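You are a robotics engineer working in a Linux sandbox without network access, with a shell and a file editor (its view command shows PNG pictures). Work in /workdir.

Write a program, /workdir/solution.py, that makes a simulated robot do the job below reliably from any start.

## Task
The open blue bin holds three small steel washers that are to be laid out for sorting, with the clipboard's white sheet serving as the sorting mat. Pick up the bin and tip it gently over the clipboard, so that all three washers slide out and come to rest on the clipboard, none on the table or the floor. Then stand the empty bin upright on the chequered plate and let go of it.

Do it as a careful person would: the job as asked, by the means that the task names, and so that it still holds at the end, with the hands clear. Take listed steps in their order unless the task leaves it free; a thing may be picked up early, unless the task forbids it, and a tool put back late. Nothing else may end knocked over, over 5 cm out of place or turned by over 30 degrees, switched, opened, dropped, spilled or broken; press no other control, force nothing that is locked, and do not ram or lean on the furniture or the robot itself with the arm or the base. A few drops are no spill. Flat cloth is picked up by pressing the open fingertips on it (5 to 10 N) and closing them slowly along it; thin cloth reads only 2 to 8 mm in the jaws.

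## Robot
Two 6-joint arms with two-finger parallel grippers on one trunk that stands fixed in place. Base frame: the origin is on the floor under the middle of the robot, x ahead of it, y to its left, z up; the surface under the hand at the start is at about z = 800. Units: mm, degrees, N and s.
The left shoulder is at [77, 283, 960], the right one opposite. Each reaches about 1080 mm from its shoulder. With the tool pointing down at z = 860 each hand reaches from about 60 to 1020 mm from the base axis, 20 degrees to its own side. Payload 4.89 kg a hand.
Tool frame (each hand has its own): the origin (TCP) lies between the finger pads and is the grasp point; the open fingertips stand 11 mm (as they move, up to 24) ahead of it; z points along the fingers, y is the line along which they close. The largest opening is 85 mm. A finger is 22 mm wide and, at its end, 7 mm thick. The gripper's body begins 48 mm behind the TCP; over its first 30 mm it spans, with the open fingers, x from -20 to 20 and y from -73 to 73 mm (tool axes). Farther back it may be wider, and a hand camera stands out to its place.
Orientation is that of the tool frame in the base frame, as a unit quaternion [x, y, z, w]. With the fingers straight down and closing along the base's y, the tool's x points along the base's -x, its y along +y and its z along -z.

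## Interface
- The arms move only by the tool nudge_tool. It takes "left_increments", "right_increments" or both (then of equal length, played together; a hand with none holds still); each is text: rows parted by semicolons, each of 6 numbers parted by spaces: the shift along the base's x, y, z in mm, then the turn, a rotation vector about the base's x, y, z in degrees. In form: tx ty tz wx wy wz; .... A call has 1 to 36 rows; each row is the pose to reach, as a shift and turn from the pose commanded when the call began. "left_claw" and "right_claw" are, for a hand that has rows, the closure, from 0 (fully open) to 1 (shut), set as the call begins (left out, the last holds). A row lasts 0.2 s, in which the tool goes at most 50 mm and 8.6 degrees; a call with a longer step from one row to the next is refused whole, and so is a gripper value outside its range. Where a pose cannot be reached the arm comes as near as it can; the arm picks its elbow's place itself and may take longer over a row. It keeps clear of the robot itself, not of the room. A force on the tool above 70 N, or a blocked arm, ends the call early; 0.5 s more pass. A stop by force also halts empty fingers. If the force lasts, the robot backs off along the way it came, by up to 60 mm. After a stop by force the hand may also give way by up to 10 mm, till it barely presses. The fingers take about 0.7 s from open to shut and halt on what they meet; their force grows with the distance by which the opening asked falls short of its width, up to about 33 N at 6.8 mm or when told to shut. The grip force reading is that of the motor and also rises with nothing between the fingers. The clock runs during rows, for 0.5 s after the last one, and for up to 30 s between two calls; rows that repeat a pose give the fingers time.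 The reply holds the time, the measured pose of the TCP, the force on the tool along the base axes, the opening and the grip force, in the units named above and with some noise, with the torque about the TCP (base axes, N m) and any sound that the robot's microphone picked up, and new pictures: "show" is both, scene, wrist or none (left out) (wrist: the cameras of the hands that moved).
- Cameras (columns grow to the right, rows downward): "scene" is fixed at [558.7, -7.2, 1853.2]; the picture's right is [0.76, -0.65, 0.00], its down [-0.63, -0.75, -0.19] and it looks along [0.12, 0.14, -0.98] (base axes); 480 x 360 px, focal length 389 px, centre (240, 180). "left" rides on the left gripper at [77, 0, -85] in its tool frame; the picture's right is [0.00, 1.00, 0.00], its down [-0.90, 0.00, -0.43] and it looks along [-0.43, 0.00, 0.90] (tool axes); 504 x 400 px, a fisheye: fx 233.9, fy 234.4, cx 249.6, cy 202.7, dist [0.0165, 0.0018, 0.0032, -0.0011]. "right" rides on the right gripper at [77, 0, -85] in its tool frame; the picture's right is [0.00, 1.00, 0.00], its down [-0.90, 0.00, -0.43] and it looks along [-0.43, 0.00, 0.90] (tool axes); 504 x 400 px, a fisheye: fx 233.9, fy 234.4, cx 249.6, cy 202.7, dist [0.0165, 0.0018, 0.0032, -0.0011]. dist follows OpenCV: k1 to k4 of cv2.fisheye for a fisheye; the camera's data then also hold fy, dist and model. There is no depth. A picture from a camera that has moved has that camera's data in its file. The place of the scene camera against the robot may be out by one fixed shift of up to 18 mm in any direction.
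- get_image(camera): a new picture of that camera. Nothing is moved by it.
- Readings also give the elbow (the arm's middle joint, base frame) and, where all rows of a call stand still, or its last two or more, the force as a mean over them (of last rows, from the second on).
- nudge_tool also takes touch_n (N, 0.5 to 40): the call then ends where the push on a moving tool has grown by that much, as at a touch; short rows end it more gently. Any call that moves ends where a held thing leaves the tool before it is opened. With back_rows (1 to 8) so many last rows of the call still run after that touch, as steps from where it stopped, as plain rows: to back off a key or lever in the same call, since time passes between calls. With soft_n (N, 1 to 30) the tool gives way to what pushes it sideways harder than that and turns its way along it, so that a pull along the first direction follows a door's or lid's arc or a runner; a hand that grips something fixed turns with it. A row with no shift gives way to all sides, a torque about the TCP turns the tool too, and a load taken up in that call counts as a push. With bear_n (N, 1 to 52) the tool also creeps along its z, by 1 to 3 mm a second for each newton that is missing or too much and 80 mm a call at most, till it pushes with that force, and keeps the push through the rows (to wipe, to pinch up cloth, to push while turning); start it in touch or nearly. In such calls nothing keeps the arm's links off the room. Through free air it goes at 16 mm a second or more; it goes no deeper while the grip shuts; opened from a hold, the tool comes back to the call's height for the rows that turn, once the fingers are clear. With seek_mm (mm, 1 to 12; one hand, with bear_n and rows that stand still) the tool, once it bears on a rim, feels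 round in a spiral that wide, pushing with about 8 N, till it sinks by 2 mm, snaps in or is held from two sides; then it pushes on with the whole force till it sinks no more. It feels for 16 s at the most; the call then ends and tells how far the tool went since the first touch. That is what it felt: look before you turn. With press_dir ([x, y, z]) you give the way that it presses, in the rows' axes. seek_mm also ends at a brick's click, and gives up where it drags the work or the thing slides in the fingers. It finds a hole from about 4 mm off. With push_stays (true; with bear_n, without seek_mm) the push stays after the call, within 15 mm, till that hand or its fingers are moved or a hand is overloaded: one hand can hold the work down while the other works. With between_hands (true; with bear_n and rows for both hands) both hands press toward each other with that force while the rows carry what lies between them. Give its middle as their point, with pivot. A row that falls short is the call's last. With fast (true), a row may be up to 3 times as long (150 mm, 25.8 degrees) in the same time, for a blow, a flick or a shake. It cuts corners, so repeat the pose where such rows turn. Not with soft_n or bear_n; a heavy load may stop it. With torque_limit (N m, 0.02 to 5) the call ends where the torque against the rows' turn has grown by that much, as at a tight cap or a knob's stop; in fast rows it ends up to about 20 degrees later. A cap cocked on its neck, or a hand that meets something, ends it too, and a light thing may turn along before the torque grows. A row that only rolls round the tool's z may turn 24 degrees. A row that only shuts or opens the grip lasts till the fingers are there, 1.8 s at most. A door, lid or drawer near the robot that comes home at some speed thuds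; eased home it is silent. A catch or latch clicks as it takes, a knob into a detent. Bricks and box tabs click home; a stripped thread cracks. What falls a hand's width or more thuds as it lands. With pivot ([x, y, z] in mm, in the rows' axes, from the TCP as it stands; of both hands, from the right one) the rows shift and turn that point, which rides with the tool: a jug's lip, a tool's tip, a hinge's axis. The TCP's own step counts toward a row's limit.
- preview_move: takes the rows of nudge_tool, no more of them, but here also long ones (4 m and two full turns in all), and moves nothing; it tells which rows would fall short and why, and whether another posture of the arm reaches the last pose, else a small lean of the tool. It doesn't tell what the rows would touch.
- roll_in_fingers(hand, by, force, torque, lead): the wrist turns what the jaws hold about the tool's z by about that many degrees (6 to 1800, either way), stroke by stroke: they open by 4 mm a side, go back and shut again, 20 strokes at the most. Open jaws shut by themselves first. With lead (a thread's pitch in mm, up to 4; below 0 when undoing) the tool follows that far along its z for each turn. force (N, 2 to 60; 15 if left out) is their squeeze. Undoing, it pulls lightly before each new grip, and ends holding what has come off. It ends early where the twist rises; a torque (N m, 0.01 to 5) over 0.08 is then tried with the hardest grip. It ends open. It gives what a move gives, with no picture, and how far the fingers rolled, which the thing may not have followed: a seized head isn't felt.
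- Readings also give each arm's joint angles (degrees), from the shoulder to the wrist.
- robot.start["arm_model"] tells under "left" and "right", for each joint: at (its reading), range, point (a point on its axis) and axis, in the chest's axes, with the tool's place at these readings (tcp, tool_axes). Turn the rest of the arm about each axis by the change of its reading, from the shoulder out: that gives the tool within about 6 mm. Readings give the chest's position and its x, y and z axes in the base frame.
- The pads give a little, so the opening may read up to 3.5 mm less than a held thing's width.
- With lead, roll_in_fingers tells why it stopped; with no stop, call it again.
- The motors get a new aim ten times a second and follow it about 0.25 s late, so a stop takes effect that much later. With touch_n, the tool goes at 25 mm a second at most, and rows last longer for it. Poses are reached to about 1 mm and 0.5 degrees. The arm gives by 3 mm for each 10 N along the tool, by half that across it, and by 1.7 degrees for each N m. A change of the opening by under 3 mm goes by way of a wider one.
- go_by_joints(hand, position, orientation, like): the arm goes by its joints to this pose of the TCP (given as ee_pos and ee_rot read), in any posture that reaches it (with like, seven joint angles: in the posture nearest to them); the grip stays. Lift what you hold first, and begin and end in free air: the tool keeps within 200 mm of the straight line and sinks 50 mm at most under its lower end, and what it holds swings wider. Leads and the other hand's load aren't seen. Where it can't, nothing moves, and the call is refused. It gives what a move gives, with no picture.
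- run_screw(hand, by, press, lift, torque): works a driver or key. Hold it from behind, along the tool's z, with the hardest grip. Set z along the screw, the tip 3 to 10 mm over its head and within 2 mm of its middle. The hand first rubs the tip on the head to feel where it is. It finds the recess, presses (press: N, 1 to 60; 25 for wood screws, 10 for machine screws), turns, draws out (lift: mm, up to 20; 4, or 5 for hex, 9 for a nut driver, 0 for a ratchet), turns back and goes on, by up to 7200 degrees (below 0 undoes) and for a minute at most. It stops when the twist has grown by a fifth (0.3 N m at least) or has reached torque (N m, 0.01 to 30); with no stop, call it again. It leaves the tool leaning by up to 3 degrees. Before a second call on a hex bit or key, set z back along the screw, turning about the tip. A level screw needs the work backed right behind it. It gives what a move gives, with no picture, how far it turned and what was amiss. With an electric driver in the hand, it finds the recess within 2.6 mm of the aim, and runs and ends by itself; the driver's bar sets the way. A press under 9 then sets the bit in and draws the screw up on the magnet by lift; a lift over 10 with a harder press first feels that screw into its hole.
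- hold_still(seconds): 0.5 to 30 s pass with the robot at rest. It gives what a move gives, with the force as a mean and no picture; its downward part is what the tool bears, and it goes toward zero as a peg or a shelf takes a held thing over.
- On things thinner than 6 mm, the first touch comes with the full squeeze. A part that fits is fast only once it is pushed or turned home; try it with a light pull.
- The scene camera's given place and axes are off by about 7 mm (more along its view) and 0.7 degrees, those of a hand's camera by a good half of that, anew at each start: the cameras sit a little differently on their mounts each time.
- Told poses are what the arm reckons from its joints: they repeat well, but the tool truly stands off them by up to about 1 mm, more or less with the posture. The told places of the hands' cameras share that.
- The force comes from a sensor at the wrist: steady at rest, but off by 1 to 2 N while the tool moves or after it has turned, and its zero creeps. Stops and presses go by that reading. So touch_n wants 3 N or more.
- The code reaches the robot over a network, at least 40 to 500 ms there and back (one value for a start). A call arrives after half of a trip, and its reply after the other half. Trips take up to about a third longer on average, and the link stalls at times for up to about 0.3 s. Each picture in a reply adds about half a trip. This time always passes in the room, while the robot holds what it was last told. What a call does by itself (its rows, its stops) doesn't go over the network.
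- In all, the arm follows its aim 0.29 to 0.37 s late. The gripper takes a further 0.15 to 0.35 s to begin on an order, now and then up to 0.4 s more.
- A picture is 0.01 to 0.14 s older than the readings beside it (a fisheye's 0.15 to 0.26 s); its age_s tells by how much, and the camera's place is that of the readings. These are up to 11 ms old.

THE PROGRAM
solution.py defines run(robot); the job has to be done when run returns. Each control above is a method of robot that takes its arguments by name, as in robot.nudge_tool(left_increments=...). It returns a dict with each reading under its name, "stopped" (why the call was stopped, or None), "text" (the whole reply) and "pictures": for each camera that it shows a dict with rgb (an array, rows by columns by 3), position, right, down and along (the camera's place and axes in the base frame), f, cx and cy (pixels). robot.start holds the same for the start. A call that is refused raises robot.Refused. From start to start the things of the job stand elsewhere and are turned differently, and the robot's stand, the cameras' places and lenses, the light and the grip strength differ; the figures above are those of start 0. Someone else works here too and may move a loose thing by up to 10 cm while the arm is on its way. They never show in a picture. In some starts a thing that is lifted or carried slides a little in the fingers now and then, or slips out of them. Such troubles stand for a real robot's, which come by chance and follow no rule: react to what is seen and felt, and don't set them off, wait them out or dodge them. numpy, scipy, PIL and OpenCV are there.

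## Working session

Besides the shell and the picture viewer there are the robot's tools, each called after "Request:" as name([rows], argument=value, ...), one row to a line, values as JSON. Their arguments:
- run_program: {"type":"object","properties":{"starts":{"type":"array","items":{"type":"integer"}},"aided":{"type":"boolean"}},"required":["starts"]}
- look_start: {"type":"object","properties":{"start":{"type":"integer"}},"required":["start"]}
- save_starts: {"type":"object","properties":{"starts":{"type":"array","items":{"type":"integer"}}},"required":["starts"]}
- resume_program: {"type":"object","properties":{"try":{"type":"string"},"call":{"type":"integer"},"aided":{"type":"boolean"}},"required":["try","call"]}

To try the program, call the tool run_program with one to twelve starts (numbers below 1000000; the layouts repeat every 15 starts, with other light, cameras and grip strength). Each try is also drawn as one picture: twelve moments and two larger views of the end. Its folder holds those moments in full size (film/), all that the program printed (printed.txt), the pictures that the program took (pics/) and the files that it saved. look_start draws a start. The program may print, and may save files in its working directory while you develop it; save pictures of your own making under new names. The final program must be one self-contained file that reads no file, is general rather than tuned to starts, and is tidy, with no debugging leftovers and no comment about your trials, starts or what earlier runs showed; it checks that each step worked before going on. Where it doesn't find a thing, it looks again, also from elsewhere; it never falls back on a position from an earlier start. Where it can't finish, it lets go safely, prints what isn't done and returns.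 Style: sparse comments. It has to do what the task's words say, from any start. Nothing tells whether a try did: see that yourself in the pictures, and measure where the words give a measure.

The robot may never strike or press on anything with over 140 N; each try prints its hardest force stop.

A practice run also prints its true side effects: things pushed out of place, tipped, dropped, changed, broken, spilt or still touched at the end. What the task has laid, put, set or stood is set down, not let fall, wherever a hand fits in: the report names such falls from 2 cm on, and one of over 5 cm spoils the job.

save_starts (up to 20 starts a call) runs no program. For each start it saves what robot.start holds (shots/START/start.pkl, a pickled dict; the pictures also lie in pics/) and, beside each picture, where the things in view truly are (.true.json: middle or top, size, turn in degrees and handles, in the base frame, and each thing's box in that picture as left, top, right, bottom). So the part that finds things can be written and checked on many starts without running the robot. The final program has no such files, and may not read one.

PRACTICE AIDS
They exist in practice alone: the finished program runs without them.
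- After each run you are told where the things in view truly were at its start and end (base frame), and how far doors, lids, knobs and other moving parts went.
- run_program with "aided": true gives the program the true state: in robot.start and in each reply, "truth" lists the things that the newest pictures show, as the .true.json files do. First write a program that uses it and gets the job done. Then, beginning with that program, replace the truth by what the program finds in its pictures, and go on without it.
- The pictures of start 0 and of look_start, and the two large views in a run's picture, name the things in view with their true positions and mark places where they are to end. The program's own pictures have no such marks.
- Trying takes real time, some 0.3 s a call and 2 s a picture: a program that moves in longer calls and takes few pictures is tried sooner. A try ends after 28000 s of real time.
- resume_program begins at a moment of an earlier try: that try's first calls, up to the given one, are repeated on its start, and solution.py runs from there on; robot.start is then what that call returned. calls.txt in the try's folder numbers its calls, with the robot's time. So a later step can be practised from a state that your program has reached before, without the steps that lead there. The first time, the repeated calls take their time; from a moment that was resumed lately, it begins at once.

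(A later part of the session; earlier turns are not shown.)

```bash
cd /workdir && ls && wc -l src/* && cat build.sh dev_tail.py && cat src/a_base.py src/b_view.py src/c_flat.py
```

```text
build.sh
cam.py
dev_tail.py
exp1.py
exp2.py
kin0.py
lib.py
mont.py
pics
runs
shots
sol.py
solution.py
src
start0
t_bin.py
t_cal.py
t_dbg.py
t_flat.py
t_plan.py
v
viz.py
   90 src/a_base.py
   82 src/b_view.py
  102 src/c_flat.py
  132 src/d_bin.py
   68 src/e_arm.py
  188 src/f_plan.py
  271 src/g_job.py
  933 total
cat src/a_*.py src/b_*.py src/c_*.py src/d_*.py src/e_*.py src/f_*.py src/g_*.py 2>/dev/null > sol.py
cat sol.py dev_tail.py > solution.py


_JOB = []
_init = Job.__init__
def _new_init(self, robot):
    _init(self, robot); _JOB.append(self)
Job.__init__ = _new_init
def _fmt(a):
    if isinstance(a, np.ndarray) and a.shape == (4, 4):
        return "<%.0f %.0f %.1f yaw %.1f tilt %.1f roll %.1f>" % (*a[:3, 3], yaw_of(a), tilt_of(a), np.degrees(np.arcsin(a[2, 1])))
    if isinstance(a, (float, np.floating)): return "%.2f" % a
    if isinstance(a, np.ndarray): return str(a.round(1).tolist())
    if isinstance(a, (tuple, list)): return "(" + " ".join(_fmt(x) for x in a) + ")"
    return str(a)
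_LAST = {}
def trace(*a):
    st = _JOB[-1].state
    print("%5.1f #%d" % (st["time"], _JOB[-1].robot.n), *[_fmt(x) for x in a])
def _watch(st):
    for t in st.get("truth") or []:
        if "size" not in t or t["name"] == "washer": continue
        key = (t["centre"], t["yaw"], t["tilt"])
        if _LAST.get(t["name"]) != key:
            _LAST[t["name"]] = key
            print("           TRUE", t["name"][:9], *key)
class _Spy:
    def __init__(self, robot): self._r = robot; self.n = 0
    def __getattr__(self, name):
        f = getattr(self._r, name)
        if not callable(f) or name == "Refused": return f
        def g(**k):
            self.n += 1
            r = f(**k); _watch(r); return r
        return g
_run = run
def run(robot):
    _run(_Spy(robot))
"""Tip the washers out of the blue bin onto the clipboard, then stand the bin on the plate."""
import cv2
import numpy as np
from scipy import fft
from scipy.optimize import least_squares
from scipy.spatial.distance import cdist
from scipy.spatial.transform import Rotation

TABLE = 800.0
SHEET_TOP = TABLE + 5
PLATE_TOP = TABLE + 20
SHEET = np.array([105.0, 148.0])  # half sizes; the clip is at the +y end
CLIP = (-50.0, 50.0, 102.0, 137.0)
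PLATE = np.array([122.0, 92.0])
SQUARE = 25.0
POST_RADIUS, POST_HEIGHT = 45.0, 192.0
WASHER_RADIUS = 12.0

# Bin frame: origin under its middle, x toward the low front wall, z up.
BIN_L, BIN_W, BIN_H = 116.0, 74.6, 124.4
LIP_H, GAP_W, WALL_Y, DRAFT = 68.0, 63.3, 72.0, 3.6
BIN_CORNERS = np.array([[x * (BIN_L - inset), y * (BIN_W - inset), z]
                        for x in (-1, 1) for y in (-1, 1) for z, inset in ((0, DRAFT), (BIN_H, 0))])
BIN_MIDDLE = np.array([0, 0, BIN_H / 2])

HANDS = ("left", "right")
OUTWARD = {"left": 1, "right": -1}
DOWN = np.diag([-1.0, 1.0, -1.0])
inv = np.linalg.inv
norm = np.linalg.norm


def turn(axis, degrees):
    angle = np.radians(np.asarray(degrees, float))
    j, k = (axis + 1) % 3, (axis + 2) % 3
    R = np.zeros(angle.shape + (3, 3))
    R[..., axis, axis] = 1
    R[..., j, j] = R[..., k, k] = np.cos(angle)
    R[..., k, j] = np.sin(angle)
    R[..., j, k] = -np.sin(angle)
    return R


def frame(R, p):
    R, p = np.asarray(R, float), np.asarray(p, float)
    P = np.zeros(np.broadcast_shapes(R.shape[:-2], p.shape[:-1]) + (4, 4))
    P[..., :3, :3], P[..., :3, 3], P[..., 3, 3] = R, p, 1
    return P


def shift(x=0.0, y=0.0, z=0.0):
    return frame(np.eye(3), [x, y, z])


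def flat(x, y, z, yaw):
    return frame(turn(2, yaw), [x, y, z])


def apply(P, points):
    return np.asarray(points, float) @ np.swapaxes(P[..., :3, :3], -1, -2) + (P[..., None, :3, 3] if P.ndim > 2 else P[:3, 3])


def wrap(degrees, period=360):
    return (degrees + period / 2) % period - period / 2


def yaw_of(P):
    return np.degrees(np.arctan2(-P[0, 1], P[1, 1]))


def tilt_of(P):
    return np.degrees(np.arccos(np.clip(P[2, 2], -1, 1)))


def rotvec(A, B):
    return Rotation.from_matrix(B[:3, :3] @ A[:3, :3].T).as_rotvec(degrees=True)


def apart(A, B):
    return norm(B[:3, 3] - A[:3, 3]), norm(rotvec(A, B))


def line(A, B, mm=35.0, degrees=6.0):
    distance, angle = apart(A, B)
    count = int(np.ceil(max(1, distance / mm, angle / degrees)))
    t = np.arange(1, count + 1)[:, None] / count
    R = Rotation.from_rotvec(t * rotvec(A, B), degrees=True).as_matrix() @ A[:3, :3]
    return frame(R, A[:3, 3] + t * (B[:3, 3] - A[:3, 3]))


def disc(radius):
    return cv2.getStructuringElement(cv2.MORPH_ELLIPSE, (2 * radius + 1, 2 * radius + 1))


def grow(mask, radius):
    return cv2.dilate(mask.astype(np.uint8), disc(radius)) > 0


class View:
    """One picture, its camera model, and masks of the bin's blue and of what hides the table."""

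    def __init__(self, picture, gripper=None):
        self.rgb = np.asarray(picture["rgb"], np.float32)
        self.position = np.array(picture["position"], float)
        axes = np.array([picture["right"], picture["down"], picture["along"]], float).T
        self.axes = Rotation.from_matrix(axes).as_matrix()
        self.focal = np.array([picture["f"], picture.get("fy", picture["f"])], float)
        self.centre = np.array([picture["cx"], picture["cy"]], float)
        self.on_hand = picture.get("model") == "fisheye"
        self.dist = np.array(picture["dist"], float) if self.on_hand else None

        smooth = cv2.GaussianBlur(self.rgb, (0, 0), 0.8)
        grey = smooth.mean(2)
        self.white = np.percentile(grey, 85)
        pale = (grey > 0.75 * self.white) & (smooth.max(2) < 250)
        cast = np.median(smooth[pale], 0) if pale.sum() > 200 else np.ones(3)
        self.colour = smooth * (cast.mean() / cast)
        r, g, b = self.colour.transpose(2, 0, 1)
        tint = b - (r + g) / 2
        core = (tint > 0.24 * b + 2) & (b - g > 0.5 * (b - r)) & (b - r > 0.7 * (b - g))
        core = cv2.morphologyEx(core.astype(np.uint8), cv2.MORPH_OPEN, disc(1)).astype(np.float32)
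        level = cv2.blur(tint * core, (7, 7)) / (cv2.blur(core, (7, 7)) + 1e-6)
        self.blue = ~grow(core == 0, 2) | (grow(core, 2) & (tint > 0.5 * level))
        self.plain = tint < 0.15 * b + 1
        self.dark = (grey < 0.42 * self.white) & ~self.blue
        if gripper is None:
            _, labels = cv2.connectedComponents(self.dark.astype(np.uint8))
            rim = np.unique(np.concatenate([labels[0], labels[-1], labels[:, 0], labels[:, -1]]))
            self.gripper, self.unsure = np.isin(labels, rim[rim > 0]), self.dark
        else:
            self.gripper = self.unsure = gripper
        self.hidden = grow(self.gripper | self.blue, 3)

    def distort(self, angle):
        return 1 + sum(k * angle ** (2 * i + 2) for i, k in enumerate(self.dist))

    def project(self, points):
        v = (np.asarray(points, float) - self.position) @ self.axes
        if not self.on_hand:
            return v[..., :2] / np.maximum(v[..., 2:], 1e-3) * self.focal + self.centre
        r = np.hypot(v[..., 0], v[..., 1]) + 1e-9
        angle = np.minimum(np.arctan2(r, v[..., 2]), 1.6)
        return v[..., :2] * (angle * self.distort(angle) / r)[..., None] * self.focal + self.centre

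    def rays(self, pixels):
        m = (np.asarray(pixels, float) - self.centre) / self.focal
        if self.on_hand:
            angle = bent = norm(m, axis=-1, keepdims=True) + 1e-9
            for _ in range(5):
                angle = bent / self.distort(angle)
            v = np.concatenate([m * np.sin(angle) / bent, np.cos(angle)], -1)
        else:
            v = np.concatenate([m, np.ones_like(m[..., :1])], -1)
        return v / norm(v, axis=-1, keepdims=True) @ self.axes.T

    def on_level(self, pixels, z):
        d = self.rays(pixels)
        return self.position + d * ((z - self.position[2]) / np.minimum(d[..., 2:], -1e-3))

    def sample(self, image, points, outside=0):
        uv = self.project(points).astype(np.float32)
        return cv2.remap(image.astype(np.float32), uv[..., 0], uv[..., 1], cv2.INTER_LINEAR,
                         borderMode=cv2.BORDER_CONSTANT, borderValue=outside)


def grid(half, step):
    """Points of a level square about the origin; x runs along the columns, y along the rows."""
    ticks = (np.arange(2 * round(half / step)) - round(half / step) + 0.5) * step
    x, y = np.meshgrid(ticks, ticks)
    return np.dstack([x, y, np.zeros_like(x)])


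CELL = 4.0


def coarse(layers):
    return np.array([cv2.resize(layer.astype(np.float32), None, fx=0.5, fy=0.5, interpolation=cv2.INTER_AREA)
                     for layer in layers])


def top_view(view, points):
    grey = view.sample(view.rgb.mean(2), points)
    steep = (view.position[2] - points[..., 2]) > 0.3 * norm(points - view.position, axis=-1)
    return grey + 8, (view.sample(view.hidden, points, 1) < 0.1) & steep


def within(points, x0, x1, y0, y1):
    x, y = points[..., 0], points[..., 1]
    return ((x > x0) & (x < x1) & (y > y0) & (y < y1)).astype(np.float32)


class Sheet:
    """The clipboard from above: a pale outline, the clip, a column of print and a blank rest."""
    level, reach, period = SHEET_TOP, 192, 360

    @staticmethod
    def features(view, points):
        grey, seen = top_view(view, points)
        soft = np.log(cv2.GaussianBlur(grey, (0, 0), 1.5))
        gy, gx = np.gradient(soft)
        size = np.sqrt(gx ** 2 + gy ** 2 + 0.006 ** 2)
        fine = cv2.GaussianBlur(grey, (0, 0), 0.8)
        ink = 1 - fine / cv2.morphologyEx(fine, cv2.MORPH_CLOSE, np.ones((7, 7)))
        metal = 1 - fine / cv2.morphologyEx(fine, cv2.MORPH_CLOSE, np.ones((25, 25)))
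        seen = ~grow(~seen, 3)
        layers = gx / size, gy / size, np.clip((ink - 0.02) / 0.05, 0, 1) - 0.1, np.clip((metal - 0.1) / 0.3, 0, 1) - 0.15
        return coarse([layer * seen for layer in layers])

    @staticmethod
    def pattern(local):
        def softened(x0, x1, y0, y1):
            return cv2.GaussianBlur(within(local, x0, x1, y0, y1), (0, 0), 1.5)

        w, h = SHEET
        gy, gx = np.gradient(softened(-w, w, -h, h))
        clip = within(local, *CLIP)
        text = within(local, -85, -22, -125, 85)
        blank = within(local, 8, w - 10, -h + 10, 92) + within(local, -w + 10, 8, -h + 10, -130)
        plain = within(local, -w + 8, w - 8, -h + 8, 92)
        return coarse([gx / 250, gy / 250, text / 2000 - blank / 3000, clip / 1400 - plain / 3500])


class Plate:
    """The plate from above: a chequer of 8 by 6 squares in a white border."""
    level, reach, period = PLATE_TOP, 160, 180

    @staticmethod
    def features(view, points):
        grey, seen = top_view(view, points)
        grey = cv2.GaussianBlur(grey, (0, 0), 1.0)
        black = np.clip((0.8 - grey / cv2.dilate(grey, np.ones((17, 17)))) / 0.3, 0, 1)
        return coarse([(black - 0.25) * seen])

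    @staticmethod
    def pattern(local):
        board = within(local, -4 * SQUARE, 4 * SQUARE, -3 * SQUARE, 3 * SQUARE)
        squares = np.floor(local[..., :2] / SQUARE).sum(-1) % 2
        border = within(local, -PLATE[0], PLATE[0], -PLATE[1], PLATE[1]) - board
        return coarse([(board * (2 * squares - 1) - 0.7 * border) / 1000])


def match_flat(kind, views, centre, radius, yaws):
    """Best score and pose within radius of centre; each camera's vote is allowed its likely error."""
    steps = round(radius / CELL)
    origin = np.array([centre[0], centre[1], kind.level])
    points = grid(steps * CELL + kind.reach, CELL / 2) + origin
    size = (fft.next_fast_len(len(points) // 2, real=True),) * 2
    spectra = [fft.rfft2(kind.features(view, points), size) for view in views]
    errors = [min(28, (3 if view.on_hand else 18) + 0.008 * norm(view.position - origin) ** 2
                  / max(view.position[2] - kind.level, 50)) for view in views]
    stencil = grid(kind.reach, CELL / 2)
    best = -np.inf, None
    for yaw in yaws:
        pattern = fft.rfft2(kind.pattern(stencil @ turn(2, yaw)), size).conj()
        total = 0
        for error, spectrum in zip(errors, spectra):
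            vote = fft.irfft2((spectrum * pattern).sum(0), size)[:2 * steps + 1, :2 * steps + 1]
            loose = cv2.dilate(vote, disc(max(1, int(error / CELL))))
            total = total + loose + min(0.6, (5 / error) ** 2) * (vote - loose)
        _, score, _, (column, row) = cv2.minMaxLoc(total.astype(np.float32))
        if score > best[0]:
            x, y = origin[:2] + CELL * (np.array([column, row]) - steps)
            best = score, flat(x, y, kind.level, yaw)
    return best


def refine_flat(kind, views, pose):
    return match_flat(kind, views, pose[:2, 3], 28, yaw_of(pose) + np.arange(-3, 4))


def find_flat(kind, views, centre=(750, 0), radius=650):
    return refine_flat(kind, views, match_flat(kind, views, centre, radius, np.arange(0, kind.period, 5))[1])
```

```bash
cd /workdir && cat src/d_bin.py src/e_arm.py
```

```text
BOX_EDGES = np.array([(i, i | bit) for i in range(8) for bit in (1, 2, 4) if not i & bit])
NOTCH = np.array([[BIN_L, -GAP_W, BIN_H], [BIN_L, -GAP_W, LIP_H], [BIN_L, GAP_W, LIP_H], [BIN_L, GAP_W, BIN_H]])
MOUTH = np.array([[BIN_L, -1, BIN_H], [-BIN_L, -1, BIN_H], [-BIN_L, 1, BIN_H], [BIN_L, 1, BIN_H]]) * [1, WALL_Y - 1, 1]
LABEL = np.array([[BIN_L, y, z] for y, z in ((-55, 31), (-55, 56), (55, 56), (55, 31), (-55, 31))])


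def outside_chain(chain, eye, rays):
    normals = np.cross(chain[:-1] - eye, chain[1:] - eye)
    normals *= (-np.sign(normals @ (chain.mean(0) - eye)) / norm(normals, axis=1))[:, None]
    return (rays @ normals.T).max(1)


def outside_bin(pose, eye, rays):
    """Angle by which each ray misses the bin's blue; below zero where it hits."""
    eye, rays = (eye - pose[:3, 3]) @ pose[:3, :3], rays @ pose[:3, :3]
    corners = BIN_CORNERS - eye
    normals = np.cross(corners[BOX_EDGES[:, 0]], corners[BOX_EDGES[:, 1]])
    normals *= (-np.sign(normals @ corners.mean(0)) / norm(normals, axis=1))[:, None]
    outline = normals[(normals @ corners.T).max(1) < 1e-6]
    if len(outline) == 0:
        return np.full(len(rays), -1.0)
    miss = (rays @ outline.T).max(1)
    if (eye[2] > BIN_H) != (eye[0] > BIN_L):
        miss = np.maximum(miss, -np.maximum(outside_chain(NOTCH, eye, rays), outside_chain(MOUTH, eye, rays)))
    if eye[0] > BIN_L:
        miss = np.maximum(miss, -outside_chain(LABEL, eye, rays))
    return miss


class Outline:
    """Rays along the border between blue and background near a place, and rays to either side of it."""

    def __init__(self, view, near, radius=260.0):
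        self.eye, self.focal, self.on_hand = view.position, view.focal[0], view.on_hand
        count, labels, stats, _ = cv2.connectedComponentsWithStats(view.blue.astype(np.uint8))
        blue = np.isin(labels, [i for i in range(1, count) if stats[i, cv2.CC_STAT_AREA] > 60])
        clear = view.plain & ~view.unsure & ~view.blue
        border = blue & grow(~blue, 1) & grow(clear, 3) & ~grow(view.unsure & ~grow(blue, 1), 2)
        far = norm(near - self.eye)
        widest = np.sqrt(1 - (radius / far) ** 2) if far > radius else -1

        def pick(mask, most):
            rays = view.rays(np.argwhere(mask)[:, ::-1])
            rays = rays[rays @ (near - self.eye) / far > widest]
            return rays[::1 + len(rays) // most]

        self.border = pick(border, 300)
        self.inner = pick(blue & ~grow(~blue, 1), 800)
        self.outer = pick(clear & grow(blue, 25), 1500)

    def error(self, pose, eye):
        return outside_bin(pose, eye, self.border) * self.focal + 0.5


def fit_bin(outlines, guess, freedom, pivot=(0, 0, 0)):
    """Fit the bin to the outlines; freedom is the spread allowed for its shift and turn in its own axes."""
    outlines = [o for o in outlines if len(o.border) > 25]
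    if not outlines:
        return guess, 0.0
    slack = np.array([[2.0 if o.on_hand else 14.0] for o in outlines]) * (len(outlines) > 1)

    def unpack(u):
        step = u[:6] * freedom
        R = Rotation.from_rotvec(step[3:], degrees=True).as_matrix()
        pose = guess @ frame(R, step[:3] + pivot - R @ pivot)
        return pose, [o.eye for o in outlines] + u[6:].reshape(-1, 3) * slack

    def residuals(u, scale):
        pose, eyes = unpack(u)
        e = np.concatenate([o.error(pose, eye) for o, eye in zip(outlines, eyes)]) / scale
        return np.concatenate([0.5 * np.sign(e) * np.sqrt(np.log1p(e * e)), u])

    u = np.zeros(6 + 3 * len(outlines))
    for scale in (8.0, 3.0, 1.2):
        u = least_squares(residuals, u, args=(scale,), method="lm", max_nfev=12 * len(u), xtol=1e-3, ftol=1e-3).x
    pose, eyes = unpack(u)
    border, inner, outer = [], [], []
    for o, eye in zip(outlines, eyes):
        border.append(np.abs(o.error(pose, eye)) < 2.5)
        inner.append(outside_bin(pose, eye, o.inner) * o.focal < 1)
        outer.append(outside_bin(pose, eye, o.outer) * o.focal > -2)
    border, inner, outer = (np.concatenate(hits).mean() for hits in (border, inner, outer))
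    return pose, float(border * inner * outer ** 2)


STANDING = np.array([60, 60, 3, 1, 1, 25])
ON_TABLE = np.array([60, 60, 0.3, 0.05, 0.05, 25])


def blobs_on_table(view, mask, z, least, most):
    """Middles of the patches whose area, seen at height z, lies in the given range."""
    _, labels, stats, middles = cv2.connectedComponentsWithStats(mask.astype(np.uint8))
    found = []
    for area, middle in zip(stats[1:, cv2.CC_STAT_AREA], middles[1:]):
        p = view.on_level(middle, z)
        size = area * (norm(p - view.position) / view.focal[0]) ** 2
        if area > 60 and least < size < most and 150 < p[0] < 1350 and abs(p[1]) < 950:
            found.append((size, p))
    return [p for _, p in sorted(found, key=lambda item: -item[0])]


def find_bin(views):
    places = []
    for view in views:
        for p in blobs_on_table(view, grow(view.blue, 1), TABLE + BIN_H / 2, 9000, 110000):
            if all(norm(p - q) > 90 for q in places):
                places.append(p)
    best = None, 0.0
    for p in places[:4]:
        outlines = [Outline(view, p) for view in views]
        fits = [fit_bin(outlines, flat(p[0], p[1], TABLE, yaw), ON_TABLE) for yaw in (0, 45, 90, 135)]
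        pose, quality = max(fits, key=lambda fit: fit[1])
        turned = fit_bin(outlines, pose @ flat(0, 0, 0, 180), ON_TABLE)
        best = max(best, (pose, quality), turned, key=lambda fit: fit[1])
    return best


def find_post(views):
    """Foot of the yellow post, by how much of its axis shows yellow; None if it is out of sight."""
    feet = grid(900, 15) + [700, 0, 0]
    votes = np.zeros(feet.shape[:2])
    for view in views:
        r, g, b = view.colour.transpose(2, 0, 1)
        yellow = (g > 0.96 * r) & (b < 0.75 * g) & (g > 0.4 * view.white)
        evidence = cv2.blur(np.where(yellow, 1.0, np.where(view.hidden, 0.0, -0.5)), (7, 7))
        for z in np.linspace(TABLE + 10, TABLE + POST_HEIGHT - 30, 6):
            votes += view.sample(evidence, feet + [0, 0, z]) / 6
    if votes.max() < 0.3:
        return None
    return feet[votes > 0.9 * votes.max()].mean(0)[:2]


# The left arm's geometry; the right arm is its mirror image.
PAN_AXIS = np.array([60.0, 420.0, 960.0])
UPPER_ARM, FOREARM, SIDE_STEP, WRIST_STEP, HAND_LENGTH = 425.0, 392.0, 134.0, 100.0, 242.0
TOOL_AT_ZERO = np.array([[-1.0, 0, 0], [0, 0, -1], [0, -1, 0]])
LOWEST = np.array([-100, -55, 0, -60, 10, -173])
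HIGHEST = np.array([100, 108, 160, 265, 166, 173])
PARKED = np.array([-5.0, -30, 100, 100, 90, 0])

# Spheres (x, y, z, radius) that cover the column, upper arm, forearm, two wrist links and the hand.
LINK_SPHERES = [
    [(0, 0, -110, 70), (0, 0, 0, 68), (0, -80, 0, 64), (0, -150, 0, 66)],
    [(0, -138, z, 56) for z in range(70, 400, 60)] + [(0, y, UPPER_ARM, 63) for y in (-150, -80, -15)],
    [(0, -7, z, 46) for z in range(80, 360, 52)],
    [(0, y, 0, 47) for y in (12, -40, -90)] + [(x, -SIDE_STEP, 0, 47) for x in (-20, 35)],
    [(0, 0, z, 46) for z in (-262, -215, -165)],
    [(0, 0, -115, 43), (0, 0, -72, 38), (84, 0, -103, 32)],
]
RADII = np.array([sphere[3] for link in LINK_SPHERES for sphere in link], float)
LINK_OF = np.array([i for i, link in enumerate(LINK_SPHERES) for _ in link])
SELF_PAIRS = np.argwhere(LINK_OF[None] - LINK_OF[:, None] >= np.where(LINK_OF == 1, 2, 3)[:, None]).T


def mirrored(hand, poses):
    mirror = np.diag([1.0, OUTWARD[hand], 1, 1])
    return mirror @ poses @ mirror


def joints_for(hand, poses):
    """Joint angles with the elbow up, and how much reach is left over."""
    poses = mirrored(hand, poses)
    R = poses[:, :3, :3]
    wrist = poses[:, :3, 3] - HAND_LENGTH * R[:, :, 2] - PAN_AXIS
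    radius = np.hypot(wrist[:, 0], wrist[:, 1])
    pan = -np.degrees(np.arctan2(wrist[:, 1], wrist[:, 0]) + np.arcsin(np.minimum(1, SIDE_STEP / radius)))
    M = turn(2, pan) @ R @ TOOL_AT_ZERO.T
    pitch = np.arctan2(M[:, 0, 1], M[:, 2, 1])
    out = np.sqrt(np.maximum(radius ** 2 - SIDE_STEP ** 2, 0)) - WRIST_STEP * np.cos(pitch)
    up = wrist[:, 2] + WRIST_STEP * np.sin(pitch)
    span = np.hypot(out, up)
    elbow = np.arccos(np.clip((span ** 2 - UPPER_ARM ** 2 - FOREARM ** 2) / (2 * UPPER_ARM * FOREARM), -1, 1))
    lift = np.arctan2(out, up) - np.arctan2(FOREARM * np.sin(elbow), UPPER_ARM + FOREARM * np.cos(elbow))
    bend = wrap(np.degrees(lift + elbow - pitch) - 103) + 103
    swing, roll = np.arccos(np.clip(M[:, 1, 1], -1, 1)), np.arctan2(M[:, 1, 0], -M[:, 1, 2])
    q = np.column_stack([pan, np.degrees(lift), np.degrees(elbow), bend, np.degrees(swing), np.degrees(roll)])
    return q, np.minimum(UPPER_ARM + FOREARM - span, radius - SIDE_STEP - 40)


def arm_at(hand, q):
    """Tool poses and sphere centres for rows of joint angles."""
    column = frame(turn(2, -q[:, 0]), PAN_AXIS)
    upper = column @ frame(turn(1, q[:, 1]), [0, 0, 0])
    fore = upper @ frame(turn(1, q[:, 2]), [0, 0, UPPER_ARM])
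    wrist = fore @ frame(turn(1, -q[:, 3]), [0, 0, FOREARM])
    tool = (wrist @ frame(turn(0, q[:, 4]) @ turn(1, q[:, 5]) @ TOOL_AT_ZERO, [WRIST_STEP, -SIDE_STEP, 0])
            @ shift(z=HAND_LENGTH))
    spheres = [apply(link, np.array(own)[:, :3]) for link, own in zip((column, upper, fore, wrist, tool, tool), LINK_SPHERES)]
    return mirrored(hand, tool), np.concatenate(spheres, 1) * [1, OUTWARD[hand], 1]


def other(hand):
    return HANDS[1 - HANDS.index(hand)]


def gap_to_bin(bins, points):
    local = apply(inv(bins), points) - BIN_MIDDLE
    return norm(np.maximum(np.abs(local) - [BIN_L, BIN_W, BIN_H / 2], 0), axis=-1)
```

```bash
cd /workdir && cat src/f_plan.py src/g_job.py
```

```text
CARRY = TABLE + 46
GRASP_DEPTH, HOVER = 16.0, 60.0
# Place along the wall, lean of the tool, and what the poorer hold or view costs.
GRASPS = ((-15, 45, 0), (-40, 45, 0.7), (-60, 45, 2), (-20, 33, 1.5), (-40, 22, 3), (10, 45, 2))
LAST_TILT = 120.0
IMPOSSIBLE = np.inf


def grasp(side, along, lean):
    """Tool pose in the bin's frame: astride a side wall, leaning back, the camera above looking in."""
    return frame(turn(1, 180 - lean) @ turn(2, 180), [along, side * WALL_Y, BIN_H - GRASP_DEPTH])


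def pouring(sheet, yaw, lag, tilts):
    """Bin poses for these tilts: from lag away, the lip comes down close to the sheet, just short of its middle."""
    tilts = np.atleast_1d(tilts).astype(float)
    R = turn(2, yaw) @ turn(1, tilts)
    lip = apply(sheet, [0, -15, 0]) - 30 * turn(2, yaw)[:, 0]
    anchor = np.column_stack([np.interp(tilts, (30, 90), (0, BIN_L)), 0 * tilts, LIP_H + 0 * tilts])
    origin = lip - np.einsum("nij,nj->ni", R, anchor) + np.outer(np.interp(tilts, (0, 80), (1, 0)), lag)
    lowest = (R @ BIN_CORNERS.T)[:, 2].min(1)
    origin[:, 2] = np.interp(tilts, (70, 88, 99), (CARRY, SHEET_TOP + 22, SHEET_TOP + 9)) - lowest
    return frame(R, origin)


def carrying(start, end, long_way, detour):
    """Level bin poses from start to end, bowed sideways by detour."""
    swing = wrap(yaw_of(end) - yaw_of(start))
    swing -= 360 * np.sign(swing) * long_way
    travel = end[:3, 3] - start[:3, 3]
    count = int(max(1, (norm(travel) + 2 * abs(detour)) / 25, abs(swing) / 5)) + 1
    t = np.arange(1, count + 1) / count
    sideways = np.cross([0, 0, 1], travel) / (norm(travel) + 1e-6)
    places = start[:3, 3] + np.outer(t, travel) + np.outer(np.sin(np.pi * t) * detour, sideways)
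    return frame(turn(2, yaw_of(start) + t * swing), places), abs(swing) / 150 + abs(detour) / 150


class Planner:
    """Costs and choices for one hand, with the other hand parked."""

    def __init__(self, hand, post, things):
        self.hand = hand
        across = [pose[1, 3] for pose in things] + ([] if post is None else [post[1]])
        self.sides = min(-480, min(across) - 100), max(480, max(across) + 100)
        self.obstacles = np.column_stack([arm_at(other(hand), PARKED[None])[1][0], RADII + 15])
        if post is not None:
            stack = [(*post, z, POST_RADIUS + 25) for z in np.linspace(TABLE + 20, TABLE + POST_HEIGHT - 30, 4)]
            self.obstacles = np.vstack([self.obstacles, stack])

    def cost(self, tools, bins=None):
        """Grows as the path nears a joint limit, the end of reach or a collision."""
        q, reach = joints_for(self.hand, tools)
        room = np.minimum(q - LOWEST, HIGHEST - q)[:, [0, 1, 3, 4, 5]].min()
        room = min(room, HIGHEST[2] - q[:, 2].max())
        if room < 0 or reach.min() < 4 or np.abs(np.diff(q, axis=0)).max(initial=0) > 35:
            return IMPOSSIBLE
        spheres = arm_at(self.hand, q)[1]
        moving, radii = spheres[:, LINK_OF > 0], RADII[LINK_OF > 0]
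        a, b = SELF_PAIRS
        gaps = [(norm(spheres[:, a] - spheres[:, b], axis=-1) - RADII[a] - RADII[b]).min() - 10,
                (moving[..., 2] - radii).min() - PLATE_TOP,
                (cdist(moving.reshape(-1, 3), self.obstacles[:, :3]) - self.obstacles[:, 3]
                 - np.tile(radii, len(q))[:, None]).min()]
        if bins is not None:
            gaps.append((gap_to_bin(bins, spheres[:, LINK_OF < 5]) - RADII[LINK_OF < 5]).min() - 15)
            gaps.append((gap_to_bin(bins, self.obstacles[:, :3]) - self.obstacles[:, 3]).min())
        if min(gaps) < 0:
            return IMPOSSIBLE
        across = spheres[:, LINK_OF > 1, 1]
        beside = max(self.sides[0] - across.min(), across.max() - self.sides[1])
        shortfall = np.maximum(0, 1 - np.array([room / 20, reach.min() / 25, *np.divide(gaps, 50)]))
        return (shortfall ** 2).sum() + max(0, beside / 80) ** 2

    def free_move(self, start, end, standing=None):
        """Cost and tool path between two poses, through the joints, raised where something is in the way."""
        q0, q1 = joints_for(self.hand, np.array([start, end]))[0]
        t = np.linspace(0, 1, int(np.abs(q1 - q0).max() / 5) + 4)[:, None]
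        direct = arm_at(self.hand, q0 + t * (q1 - q0))[0]
        direct[-1] = end
        best = IMPOSSIBLE, None
        for rise in (0, 50, 100, 160):
            tools = direct.copy()
            tools[:, 2, 3] += rise * np.sqrt(np.sin(np.pi * t[:, 0]).clip(0))
            cost = self.cost(tools) + rise / 500
            if standing is not None and cost < IMPOSSIBLE:
                spheres = arm_at(self.hand, joints_for(self.hand, tools)[0])[1]
                fingers = apply(tools, [[0, -45, 0], [0, 45, 0]])
                gap = min((gap_to_bin(standing, spheres) - RADII).min(), gap_to_bin(standing, fingers).min() - 18)
                cost += IMPOSSIBLE if gap < 3 else max(0, 1 - gap / 25)
            best = min(best, (cost, tools[1:]), key=lambda option: option[0])
        return best

    def carry(self, grip, start, end):
        best = IMPOSSIBLE, None
        for detours in ((0,), (-120, 120, -240, 240)):
            for long_way in (0, 1):
                for detour in detours:
                    bins, cost = carrying(start, end, long_way, detour)
                    if cost < best[0]:
                        best = min(best, (cost + self.cost(bins @ grip, bins), bins), key=lambda option: option[0])
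            if best[0] < IMPOSSIBLE:
                break
        return best

    def hover(self, tool):
        """A pose clear of the bin's rim: straight up or back along the fingers, whichever is easier."""
        options = shift(z=HOVER) @ tool, tool @ shift(z=-HOVER / max(-tool[2, 2], 0.6))
        return min(options, key=lambda pose: self.cost(pose[None]))

    def inward(self, pose):
        way = (PAN_AXIS * [1, OUTWARD[self.hand], 0] - pose[:3, 3]) * [1, 1, 0]
        return way / norm(way)

    def standing_places(self, grip, plate):
        """Reachable poses on the plate, best first: on its middle and along it where that can be done."""
        options = []
        for short in (0, 12, 24, 38, 52):
            for angle in range(0, 360, 15):
                pose = flat(*(plate[:3, 3] + short * self.inward(plate)), yaw_of(plate) + angle)
                bins = np.array([shift(z=CARRY - PLATE_TOP) @ pose, pose])
                askew = min(abs(wrap(angle, 180)), 45)
                cost = self.cost(bins @ grip, bins) + short / 7 + (askew > 0) * (2 + askew / 30)
                if cost < IMPOSSIBLE:
                    options.append((cost, pose))
            if options and min(cost for cost, _ in options) < (short + 12) / 7:
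                break
        return sorted(options, key=lambda option: option[0])

    def to_plate(self, grip, start, places):
        """Cost, carrying path and final pose of the bin."""
        best = IMPOSSIBLE, None, None
        for cost, pose in places[:12]:
            if cost >= best[0]:
                break
            more, bins = self.carry(grip, start, shift(z=CARRY - PLATE_TOP) @ pose)
            best = min(best, (cost + more, bins, pose), key=lambda option: option[0])
        return best

    def to_sheet(self, grip, start, sheet, places, bound=IMPOSSIBLE):
        """Cost, carrying path, and direction and lag of the pour, with the way on to the plate counted in."""
        options = []
        for yaw in yaw_of(start) + np.arange(0, 360, 15):
            for lag in (0, 80, 160, 260):
                way = yaw, lag * self.inward(sheet)
                bins = pouring(sheet, *way, np.arange(0, LAST_TILT + 1, 10))
                cost = self.cost(bins @ grip, bins)
                options.append((cost + lag / 80 + 0.2 * np.cos(np.radians(yaw - yaw_of(sheet))) ** 2, way, bins[0]))
                if cost < 1:
                    break
        best = bound, None, None
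        floor = places[0][0] if places else 0
        for cost, way, over in sorted(options, key=lambda option: option[0]):
            if cost + floor >= best[0]:
                break
            more, bins = self.carry(grip, start, over)
            if cost + more + floor < best[0]:
                more += min(self.to_plate(grip, over, places)[0], floor + 12)
                best = min(best, (cost + more, bins, way), key=lambda option: option[0])
        return best


def choose_grasp(standing, sheet, plate, post, poured):
    """The hand's planner and the grasp that do the rest of the job most easily."""
    lifted = flat(standing[0, 3], standing[1, 3], CARRY, yaw_of(standing))
    options = []
    for hand in HANDS:
        planner = Planner(hand, post, (standing, sheet, plate))
        for side in (1, -1):
            for along, lean, strain in GRASPS:
                grip = grasp(side, along, lean)
                tools = np.array([planner.hover(standing @ grip), standing @ grip, lifted @ grip])
                cost = planner.cost(tools, np.array([standing, standing, lifted])) + strain
                if cost < IMPOSSIBLE:
                    places = planner.standing_places(grip, plate)
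                    options.append((cost + (places[0][0] if places else 20), cost, planner, grip, places))
    best = IMPOSSIBLE, None, None
    for least, cost, planner, grip, places in sorted(options, key=lambda option: option[0]):
        if least >= best[0]:
            break
        if poured:
            cost += min(planner.to_plate(grip, lifted, places)[0], 30)
        else:
            cost += planner.to_sheet(grip, lifted, sheet, places, best[0] - cost)[0] + (0 if places else 20)
        if cost < best[0] - 1e-6:
            best = cost, planner, grip
    return best[1:]


class Unfinished(Exception):
    """The job cannot go on."""


class Regrasp(Exception):
    """The bin is no longer in the hand and has to be found and picked up anew."""


IN_FINGERS = np.array([15, 1.5, 15, 2.5, 15, 1.5])


class Job:
    def __init__(self, robot):
        self.robot, self.state = robot, robot.start
        self.bin = self.sheet = self.plate = self.post = self.home = None
        self.planner = self.grip = self.gripper = None
        self.poured = False

    # Motion

    def tool(self, hand=None):
        hand = hand or self.planner.hand
        return frame(Rotation.from_quat(self.state[f"{hand}_ee_rot"]).as_matrix(), self.state[f"{hand}_ee_pos"])

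    def reading(self, name):
        return self.state[f"{self.planner.hand}_{name}"]

    def follow(self, poses, hand=None, mm=35.0, degrees=6.0, claw=None, **guards):
        """Move through the poses; returns why the move was stopped, or None."""
        hand = hand or self.planner.hand
        path = [self.tool(hand)]
        for pose in poses:
            path.extend(line(path[-1], pose, mm, degrees))
        for first in range(1, len(path), 36):
            start = self.tool(hand)
            rows = [np.concatenate([pose[:3, 3] - start[:3, 3], rotvec(start, pose)]) for pose in path[first:first + 36]]
            order = {f"{hand}_increments": "; ".join(" ".join(f"{v:.2f}" for v in row) for row in rows)}
            if claw is not None:
                order[f"{hand}_claw"] = claw
            self.state = self.robot.nudge_tool(**order, **guards)
            if self.state["stopped"]:
                return self.state["stopped"]
            if apart(self.tool(hand), path[first:first + 36][-1])[0] > 12:
                return "fell short"
        return None

    def set_claw(self, closure):
        hand = self.planner.hand
        self.state = self.robot.nudge_tool(**{f"{hand}_increments": "; ".join(["0 0 0 0 0 0"] * 4), f"{hand}_claw": closure})

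    def travel(self, planner, goal, claw=None):
        """Take an empty hand to a pose through free air."""
        cost, path = planner.free_move(self.tool(planner.hand), goal, self.bin)
        if cost == IMPOSSIBLE:
            raised = shift(z=70) @ self.tool(planner.hand)
            cost, path = planner.free_move(raised, goal, self.bin)
            path = [raised, *path]
        if cost == IMPOSSIBLE:
            return "no free way"
        return self.follow(path, planner.hand, 45, 8, claw)

    def park(self, hand):
        start = self.tool(hand)
        goal = arm_at(hand, PARKED[None])[0][0]
        if apart(start, goal)[0] < 10:
            return
        known = [pose for pose in (self.bin, self.sheet, self.plate) if pose is not None]
        stopped = self.travel(Planner(hand, self.post, known or [start]), goal)
        if stopped:
            raise Unfinished(f"the {hand} hand could not be moved out of the way ({stopped})")

    # Seeing

    def look(self, *cameras):
        views = []
        for camera in cameras or ("scene", *HANDS):
            picture = self.robot.get_image(camera=camera)["pictures"][camera]
            holding = self.grip is not None and camera == self.planner.hand
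            views.append(View(picture, self.gripper if holding else None))
        return views

    def survey(self, views):
        """Find what is still missing; where something stays unseen, look again from elsewhere."""
        for attempt in range(4):
            if self.bin is None:
                pose, quality = find_bin(views)
                self.bin = pose if quality > 0.45 else None
            if self.sheet is None:
                score, pose = find_flat(Sheet, views)
                self.sheet = pose if score > 0.6 else None
            if self.plate is None:
                score, pose = find_flat(Plate, views)
                self.plate = pose if score > 0.6 else None
            if self.post is None:
                self.post = find_post(views)
            missing = [name for name in ("bin", "sheet", "plate") if getattr(self, name) is None]
            if not missing:
                return
            if attempt == 3:
                raise Unfinished("could not find the " + " and the ".join(missing))
            for hand in HANDS:
                if attempt == 0:
                    self.park(hand)
                else:
                    pose = frame(turn(2, OUTWARD[hand] * (15, -25)[attempt - 1]) @ turn(1, -20) @ DOWN,
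                                 [(620, 700)[attempt - 1], OUTWARD[hand] * (330, 230)[attempt - 1], 1230])
                    self.follow([pose], hand)
            views = self.look()

    def track(self, name, views):
        """Update the sheet's or the plate's pose; returns how far it moved."""
        kind, old = {"sheet": Sheet, "plate": Plate}[name], getattr(self, name)
        stayed, pose = match_flat(kind, views, old[:2, 3], 12, yaw_of(old) + np.arange(-2, 3))
        moved, elsewhere = find_flat(kind, views, old[:2, 3], 140)
        if moved > max(0.4, 1.15 * stayed + 0.1):
            pose = elsewhere
        elif stayed < 0.8:
            pose = old
        setattr(self, name, pose)
        trace("track", name, stayed, moved, pose)
        return norm(pose[:2, 3] - old[:2, 3]) + 2 * abs(wrap(yaw_of(pose) - yaw_of(old), kind.period))

    def standing_bin(self, view):
        """Refit the bin on the table from the hand's camera; returns how far it was from where it was thought."""
        old = self.bin
        pose, quality = fit_bin([Outline(view, apply(old, BIN_MIDDLE), 300)], old, STANDING)
        trace("standing", quality, pose)
        if quality < 0.45:
            self.bin = None
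            raise Regrasp
        self.bin = pose
        return norm(pose[:2, 3] - old[:2, 3]) + 2 * abs(wrap(yaw_of(pose) - yaw_of(old)))

    def held(self):
        return self.tool() @ inv(self.grip)

    def check_hold(self, view):
        """Measure anew how the bin sits in the fingers."""
        tool, pivot = self.tool(), self.grip[:3, 3]
        expected = tool @ inv(self.camera_error) @ inv(self.grip)
        outlines = [Outline(view, apply(expected, BIN_MIDDLE), 400)]
        pose, quality = fit_bin(outlines, expected, IN_FINGERS, pivot)
        if quality < 0.5:
            for angle in (-40, -20, 20, 40):
                R = turn(1, angle)
                retry = fit_bin(outlines, expected @ frame(R, pivot - R @ pivot), IN_FINGERS, pivot)
                pose, quality = max((pose, quality), retry, key=lambda fit: fit[1])
        if quality > 0.3:
            self.grip = inv(self.camera_error @ inv(tool) @ pose)
        trace("hold", quality, self.held(), self.grip, self.reading("finger_gap"), self.reading("contact_force"))
        if self.reading("finger_gap") < 1.0:
            self.lost()

    def lost(self):
        self.grip = self.bin = None
        self.set_claw(0.4)
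        self.follow([shift(z=80) @ self.tool()])
        self.park(self.planner.hand)
        raise Regrasp

    # Steps

    def pick_up(self):
        previous = self.planner
        self.planner, grip = choose_grasp(self.bin, self.sheet, self.plate, self.post, self.poured)
        if self.planner is None:
            self.planner = previous
            raise Unfinished("no grasp of the bin is within reach")
        planner = self.planner
        trace("grasp", planner.hand, grip, self.bin, self.sheet, self.plate, self.post)
        self.park(other(planner.hand))
        stopped = self.travel(planner, planner.hover(self.bin @ grip), claw=0.4)
        if stopped:
            raise Unfinished(f"the hand could not reach the bin ({stopped})")
        for _ in range(3):
            off = self.standing_bin(*self.look(planner.hand))
            if off < 10:
                break
            if off > 25 and planner.cost(np.array([planner.hover(self.bin @ grip), self.bin @ grip])) > 1:
                raise Regrasp
            self.follow([planner.hover(self.bin @ grip)], mm=25)
        stopped = self.follow([self.bin @ grip], mm=10, touch_n=6)
        if stopped or self.standing_bin(*self.look(planner.hand)) > 12:
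            self.follow([planner.hover(self.tool())])
            raise Regrasp
        self.set_claw(1.0)
        view, = self.look(planner.hand)
        tool = self.tool()
        seen, quality = fit_bin([Outline(view, apply(self.bin, BIN_MIDDLE), 400)], self.bin, np.array([8, 5, 5, 2, 2, 4]))
        trace("closed", quality, seen, self.reading("finger_gap"), self.reading("contact_force"))
        if quality < 0.4 or not 1.0 < self.reading("finger_gap") < 12:
            self.lost()
        actual = flat(seen[0, 3], seen[1, 3], self.bin[2, 3], yaw_of(seen))
        self.camera_error = inv(tool) @ actual @ inv(seen) @ tool
        self.grip, self.gripper, self.home, self.bin = inv(actual) @ tool, view.gripper, actual, None
        self.carry([flat(*actual[:2, 3], CARRY, yaw_of(actual))], mm=12)
        self.check_hold(*self.look(planner.hand))

    def carry(self, bins, mm=26.0, degrees=5.5, **guards):
        stopped = self.follow(np.asarray(bins) @ self.grip, mm=mm, degrees=degrees, **guards)
        if stopped:
            trace("stopped", stopped, self.state["text"])
        if self.reading("finger_gap") < 1.0:
            self.lost()
        return stopped

    def level(self):
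        held = self.held()
        return flat(*held[:2, 3], CARRY, yaw_of(held))

    def inspect(self, name):
        views = self.look()
        self.check_hold(views[1 + HANDS.index(self.planner.hand)])
        return self.track(name, views)

    def pour(self):
        self.inspect("sheet")
        places = self.planner.standing_places(self.grip, self.plate)
        cost, bins, way = self.planner.to_sheet(self.grip, self.level(), self.sheet, places)
        trace("pour", cost, way)
        self.carry(bins, mm=45, degrees=8)
        self.inspect("sheet")
        self.carry(pouring(self.sheet, *way, np.arange(4, 41, 4)))
        self.inspect("sheet")
        self.carry(pouring(self.sheet, *way, np.arange(44, 77, 4)))
        self.inspect("sheet")
        self.carry(pouring(self.sheet, *way, np.arange(78, 117, 2)), touch_n=8)
        self.check_hold(*self.look(self.planner.hand))
        self.carry(shift(z=15) @ pouring(self.sheet, *way, np.arange(116, 49, -6)))
        self.inspect("sheet")
        self.carry(pouring(self.sheet, *way, np.arange(48, -1, -6)), degrees=8)
        self.poured = True

    def put_on_plate(self):
        self.inspect("plate")
        for _ in range(3):
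            places = self.planner.standing_places(self.grip, self.plate)
            cost, bins, pose = self.planner.to_plate(self.grip, self.level(), places)
            trace("place", cost, pose)
            self.carry(bins, mm=45, degrees=8)
            if self.inspect("plate") < 15:
                break
        self.carry([shift(z=10) @ pose], mm=8)
        self.carry([shift(z=-4) @ pose], mm=3, touch_n=5)
        self.bin, self.grip = self.held(), None
        self.set_claw(0.4)
        self.follow([self.planner.hover(self.tool())], mm=15)
        self.look()

    def do(self):
        self.survey([View(self.state["pictures"][camera]) for camera in ("scene", *HANDS)])
        for _ in range(5):
            try:
                self.pick_up()
                if not self.poured:
                    self.pour()
                self.put_on_plate()
                self.park(self.planner.hand)
                self.look()
                return
            except Regrasp:
                trace("regrasp")
                self.survey(self.look())


def run(robot):
    job = Job(robot)
    try:
        job.do()
    except Unfinished as reason:
        print("Not done:", reason)
```

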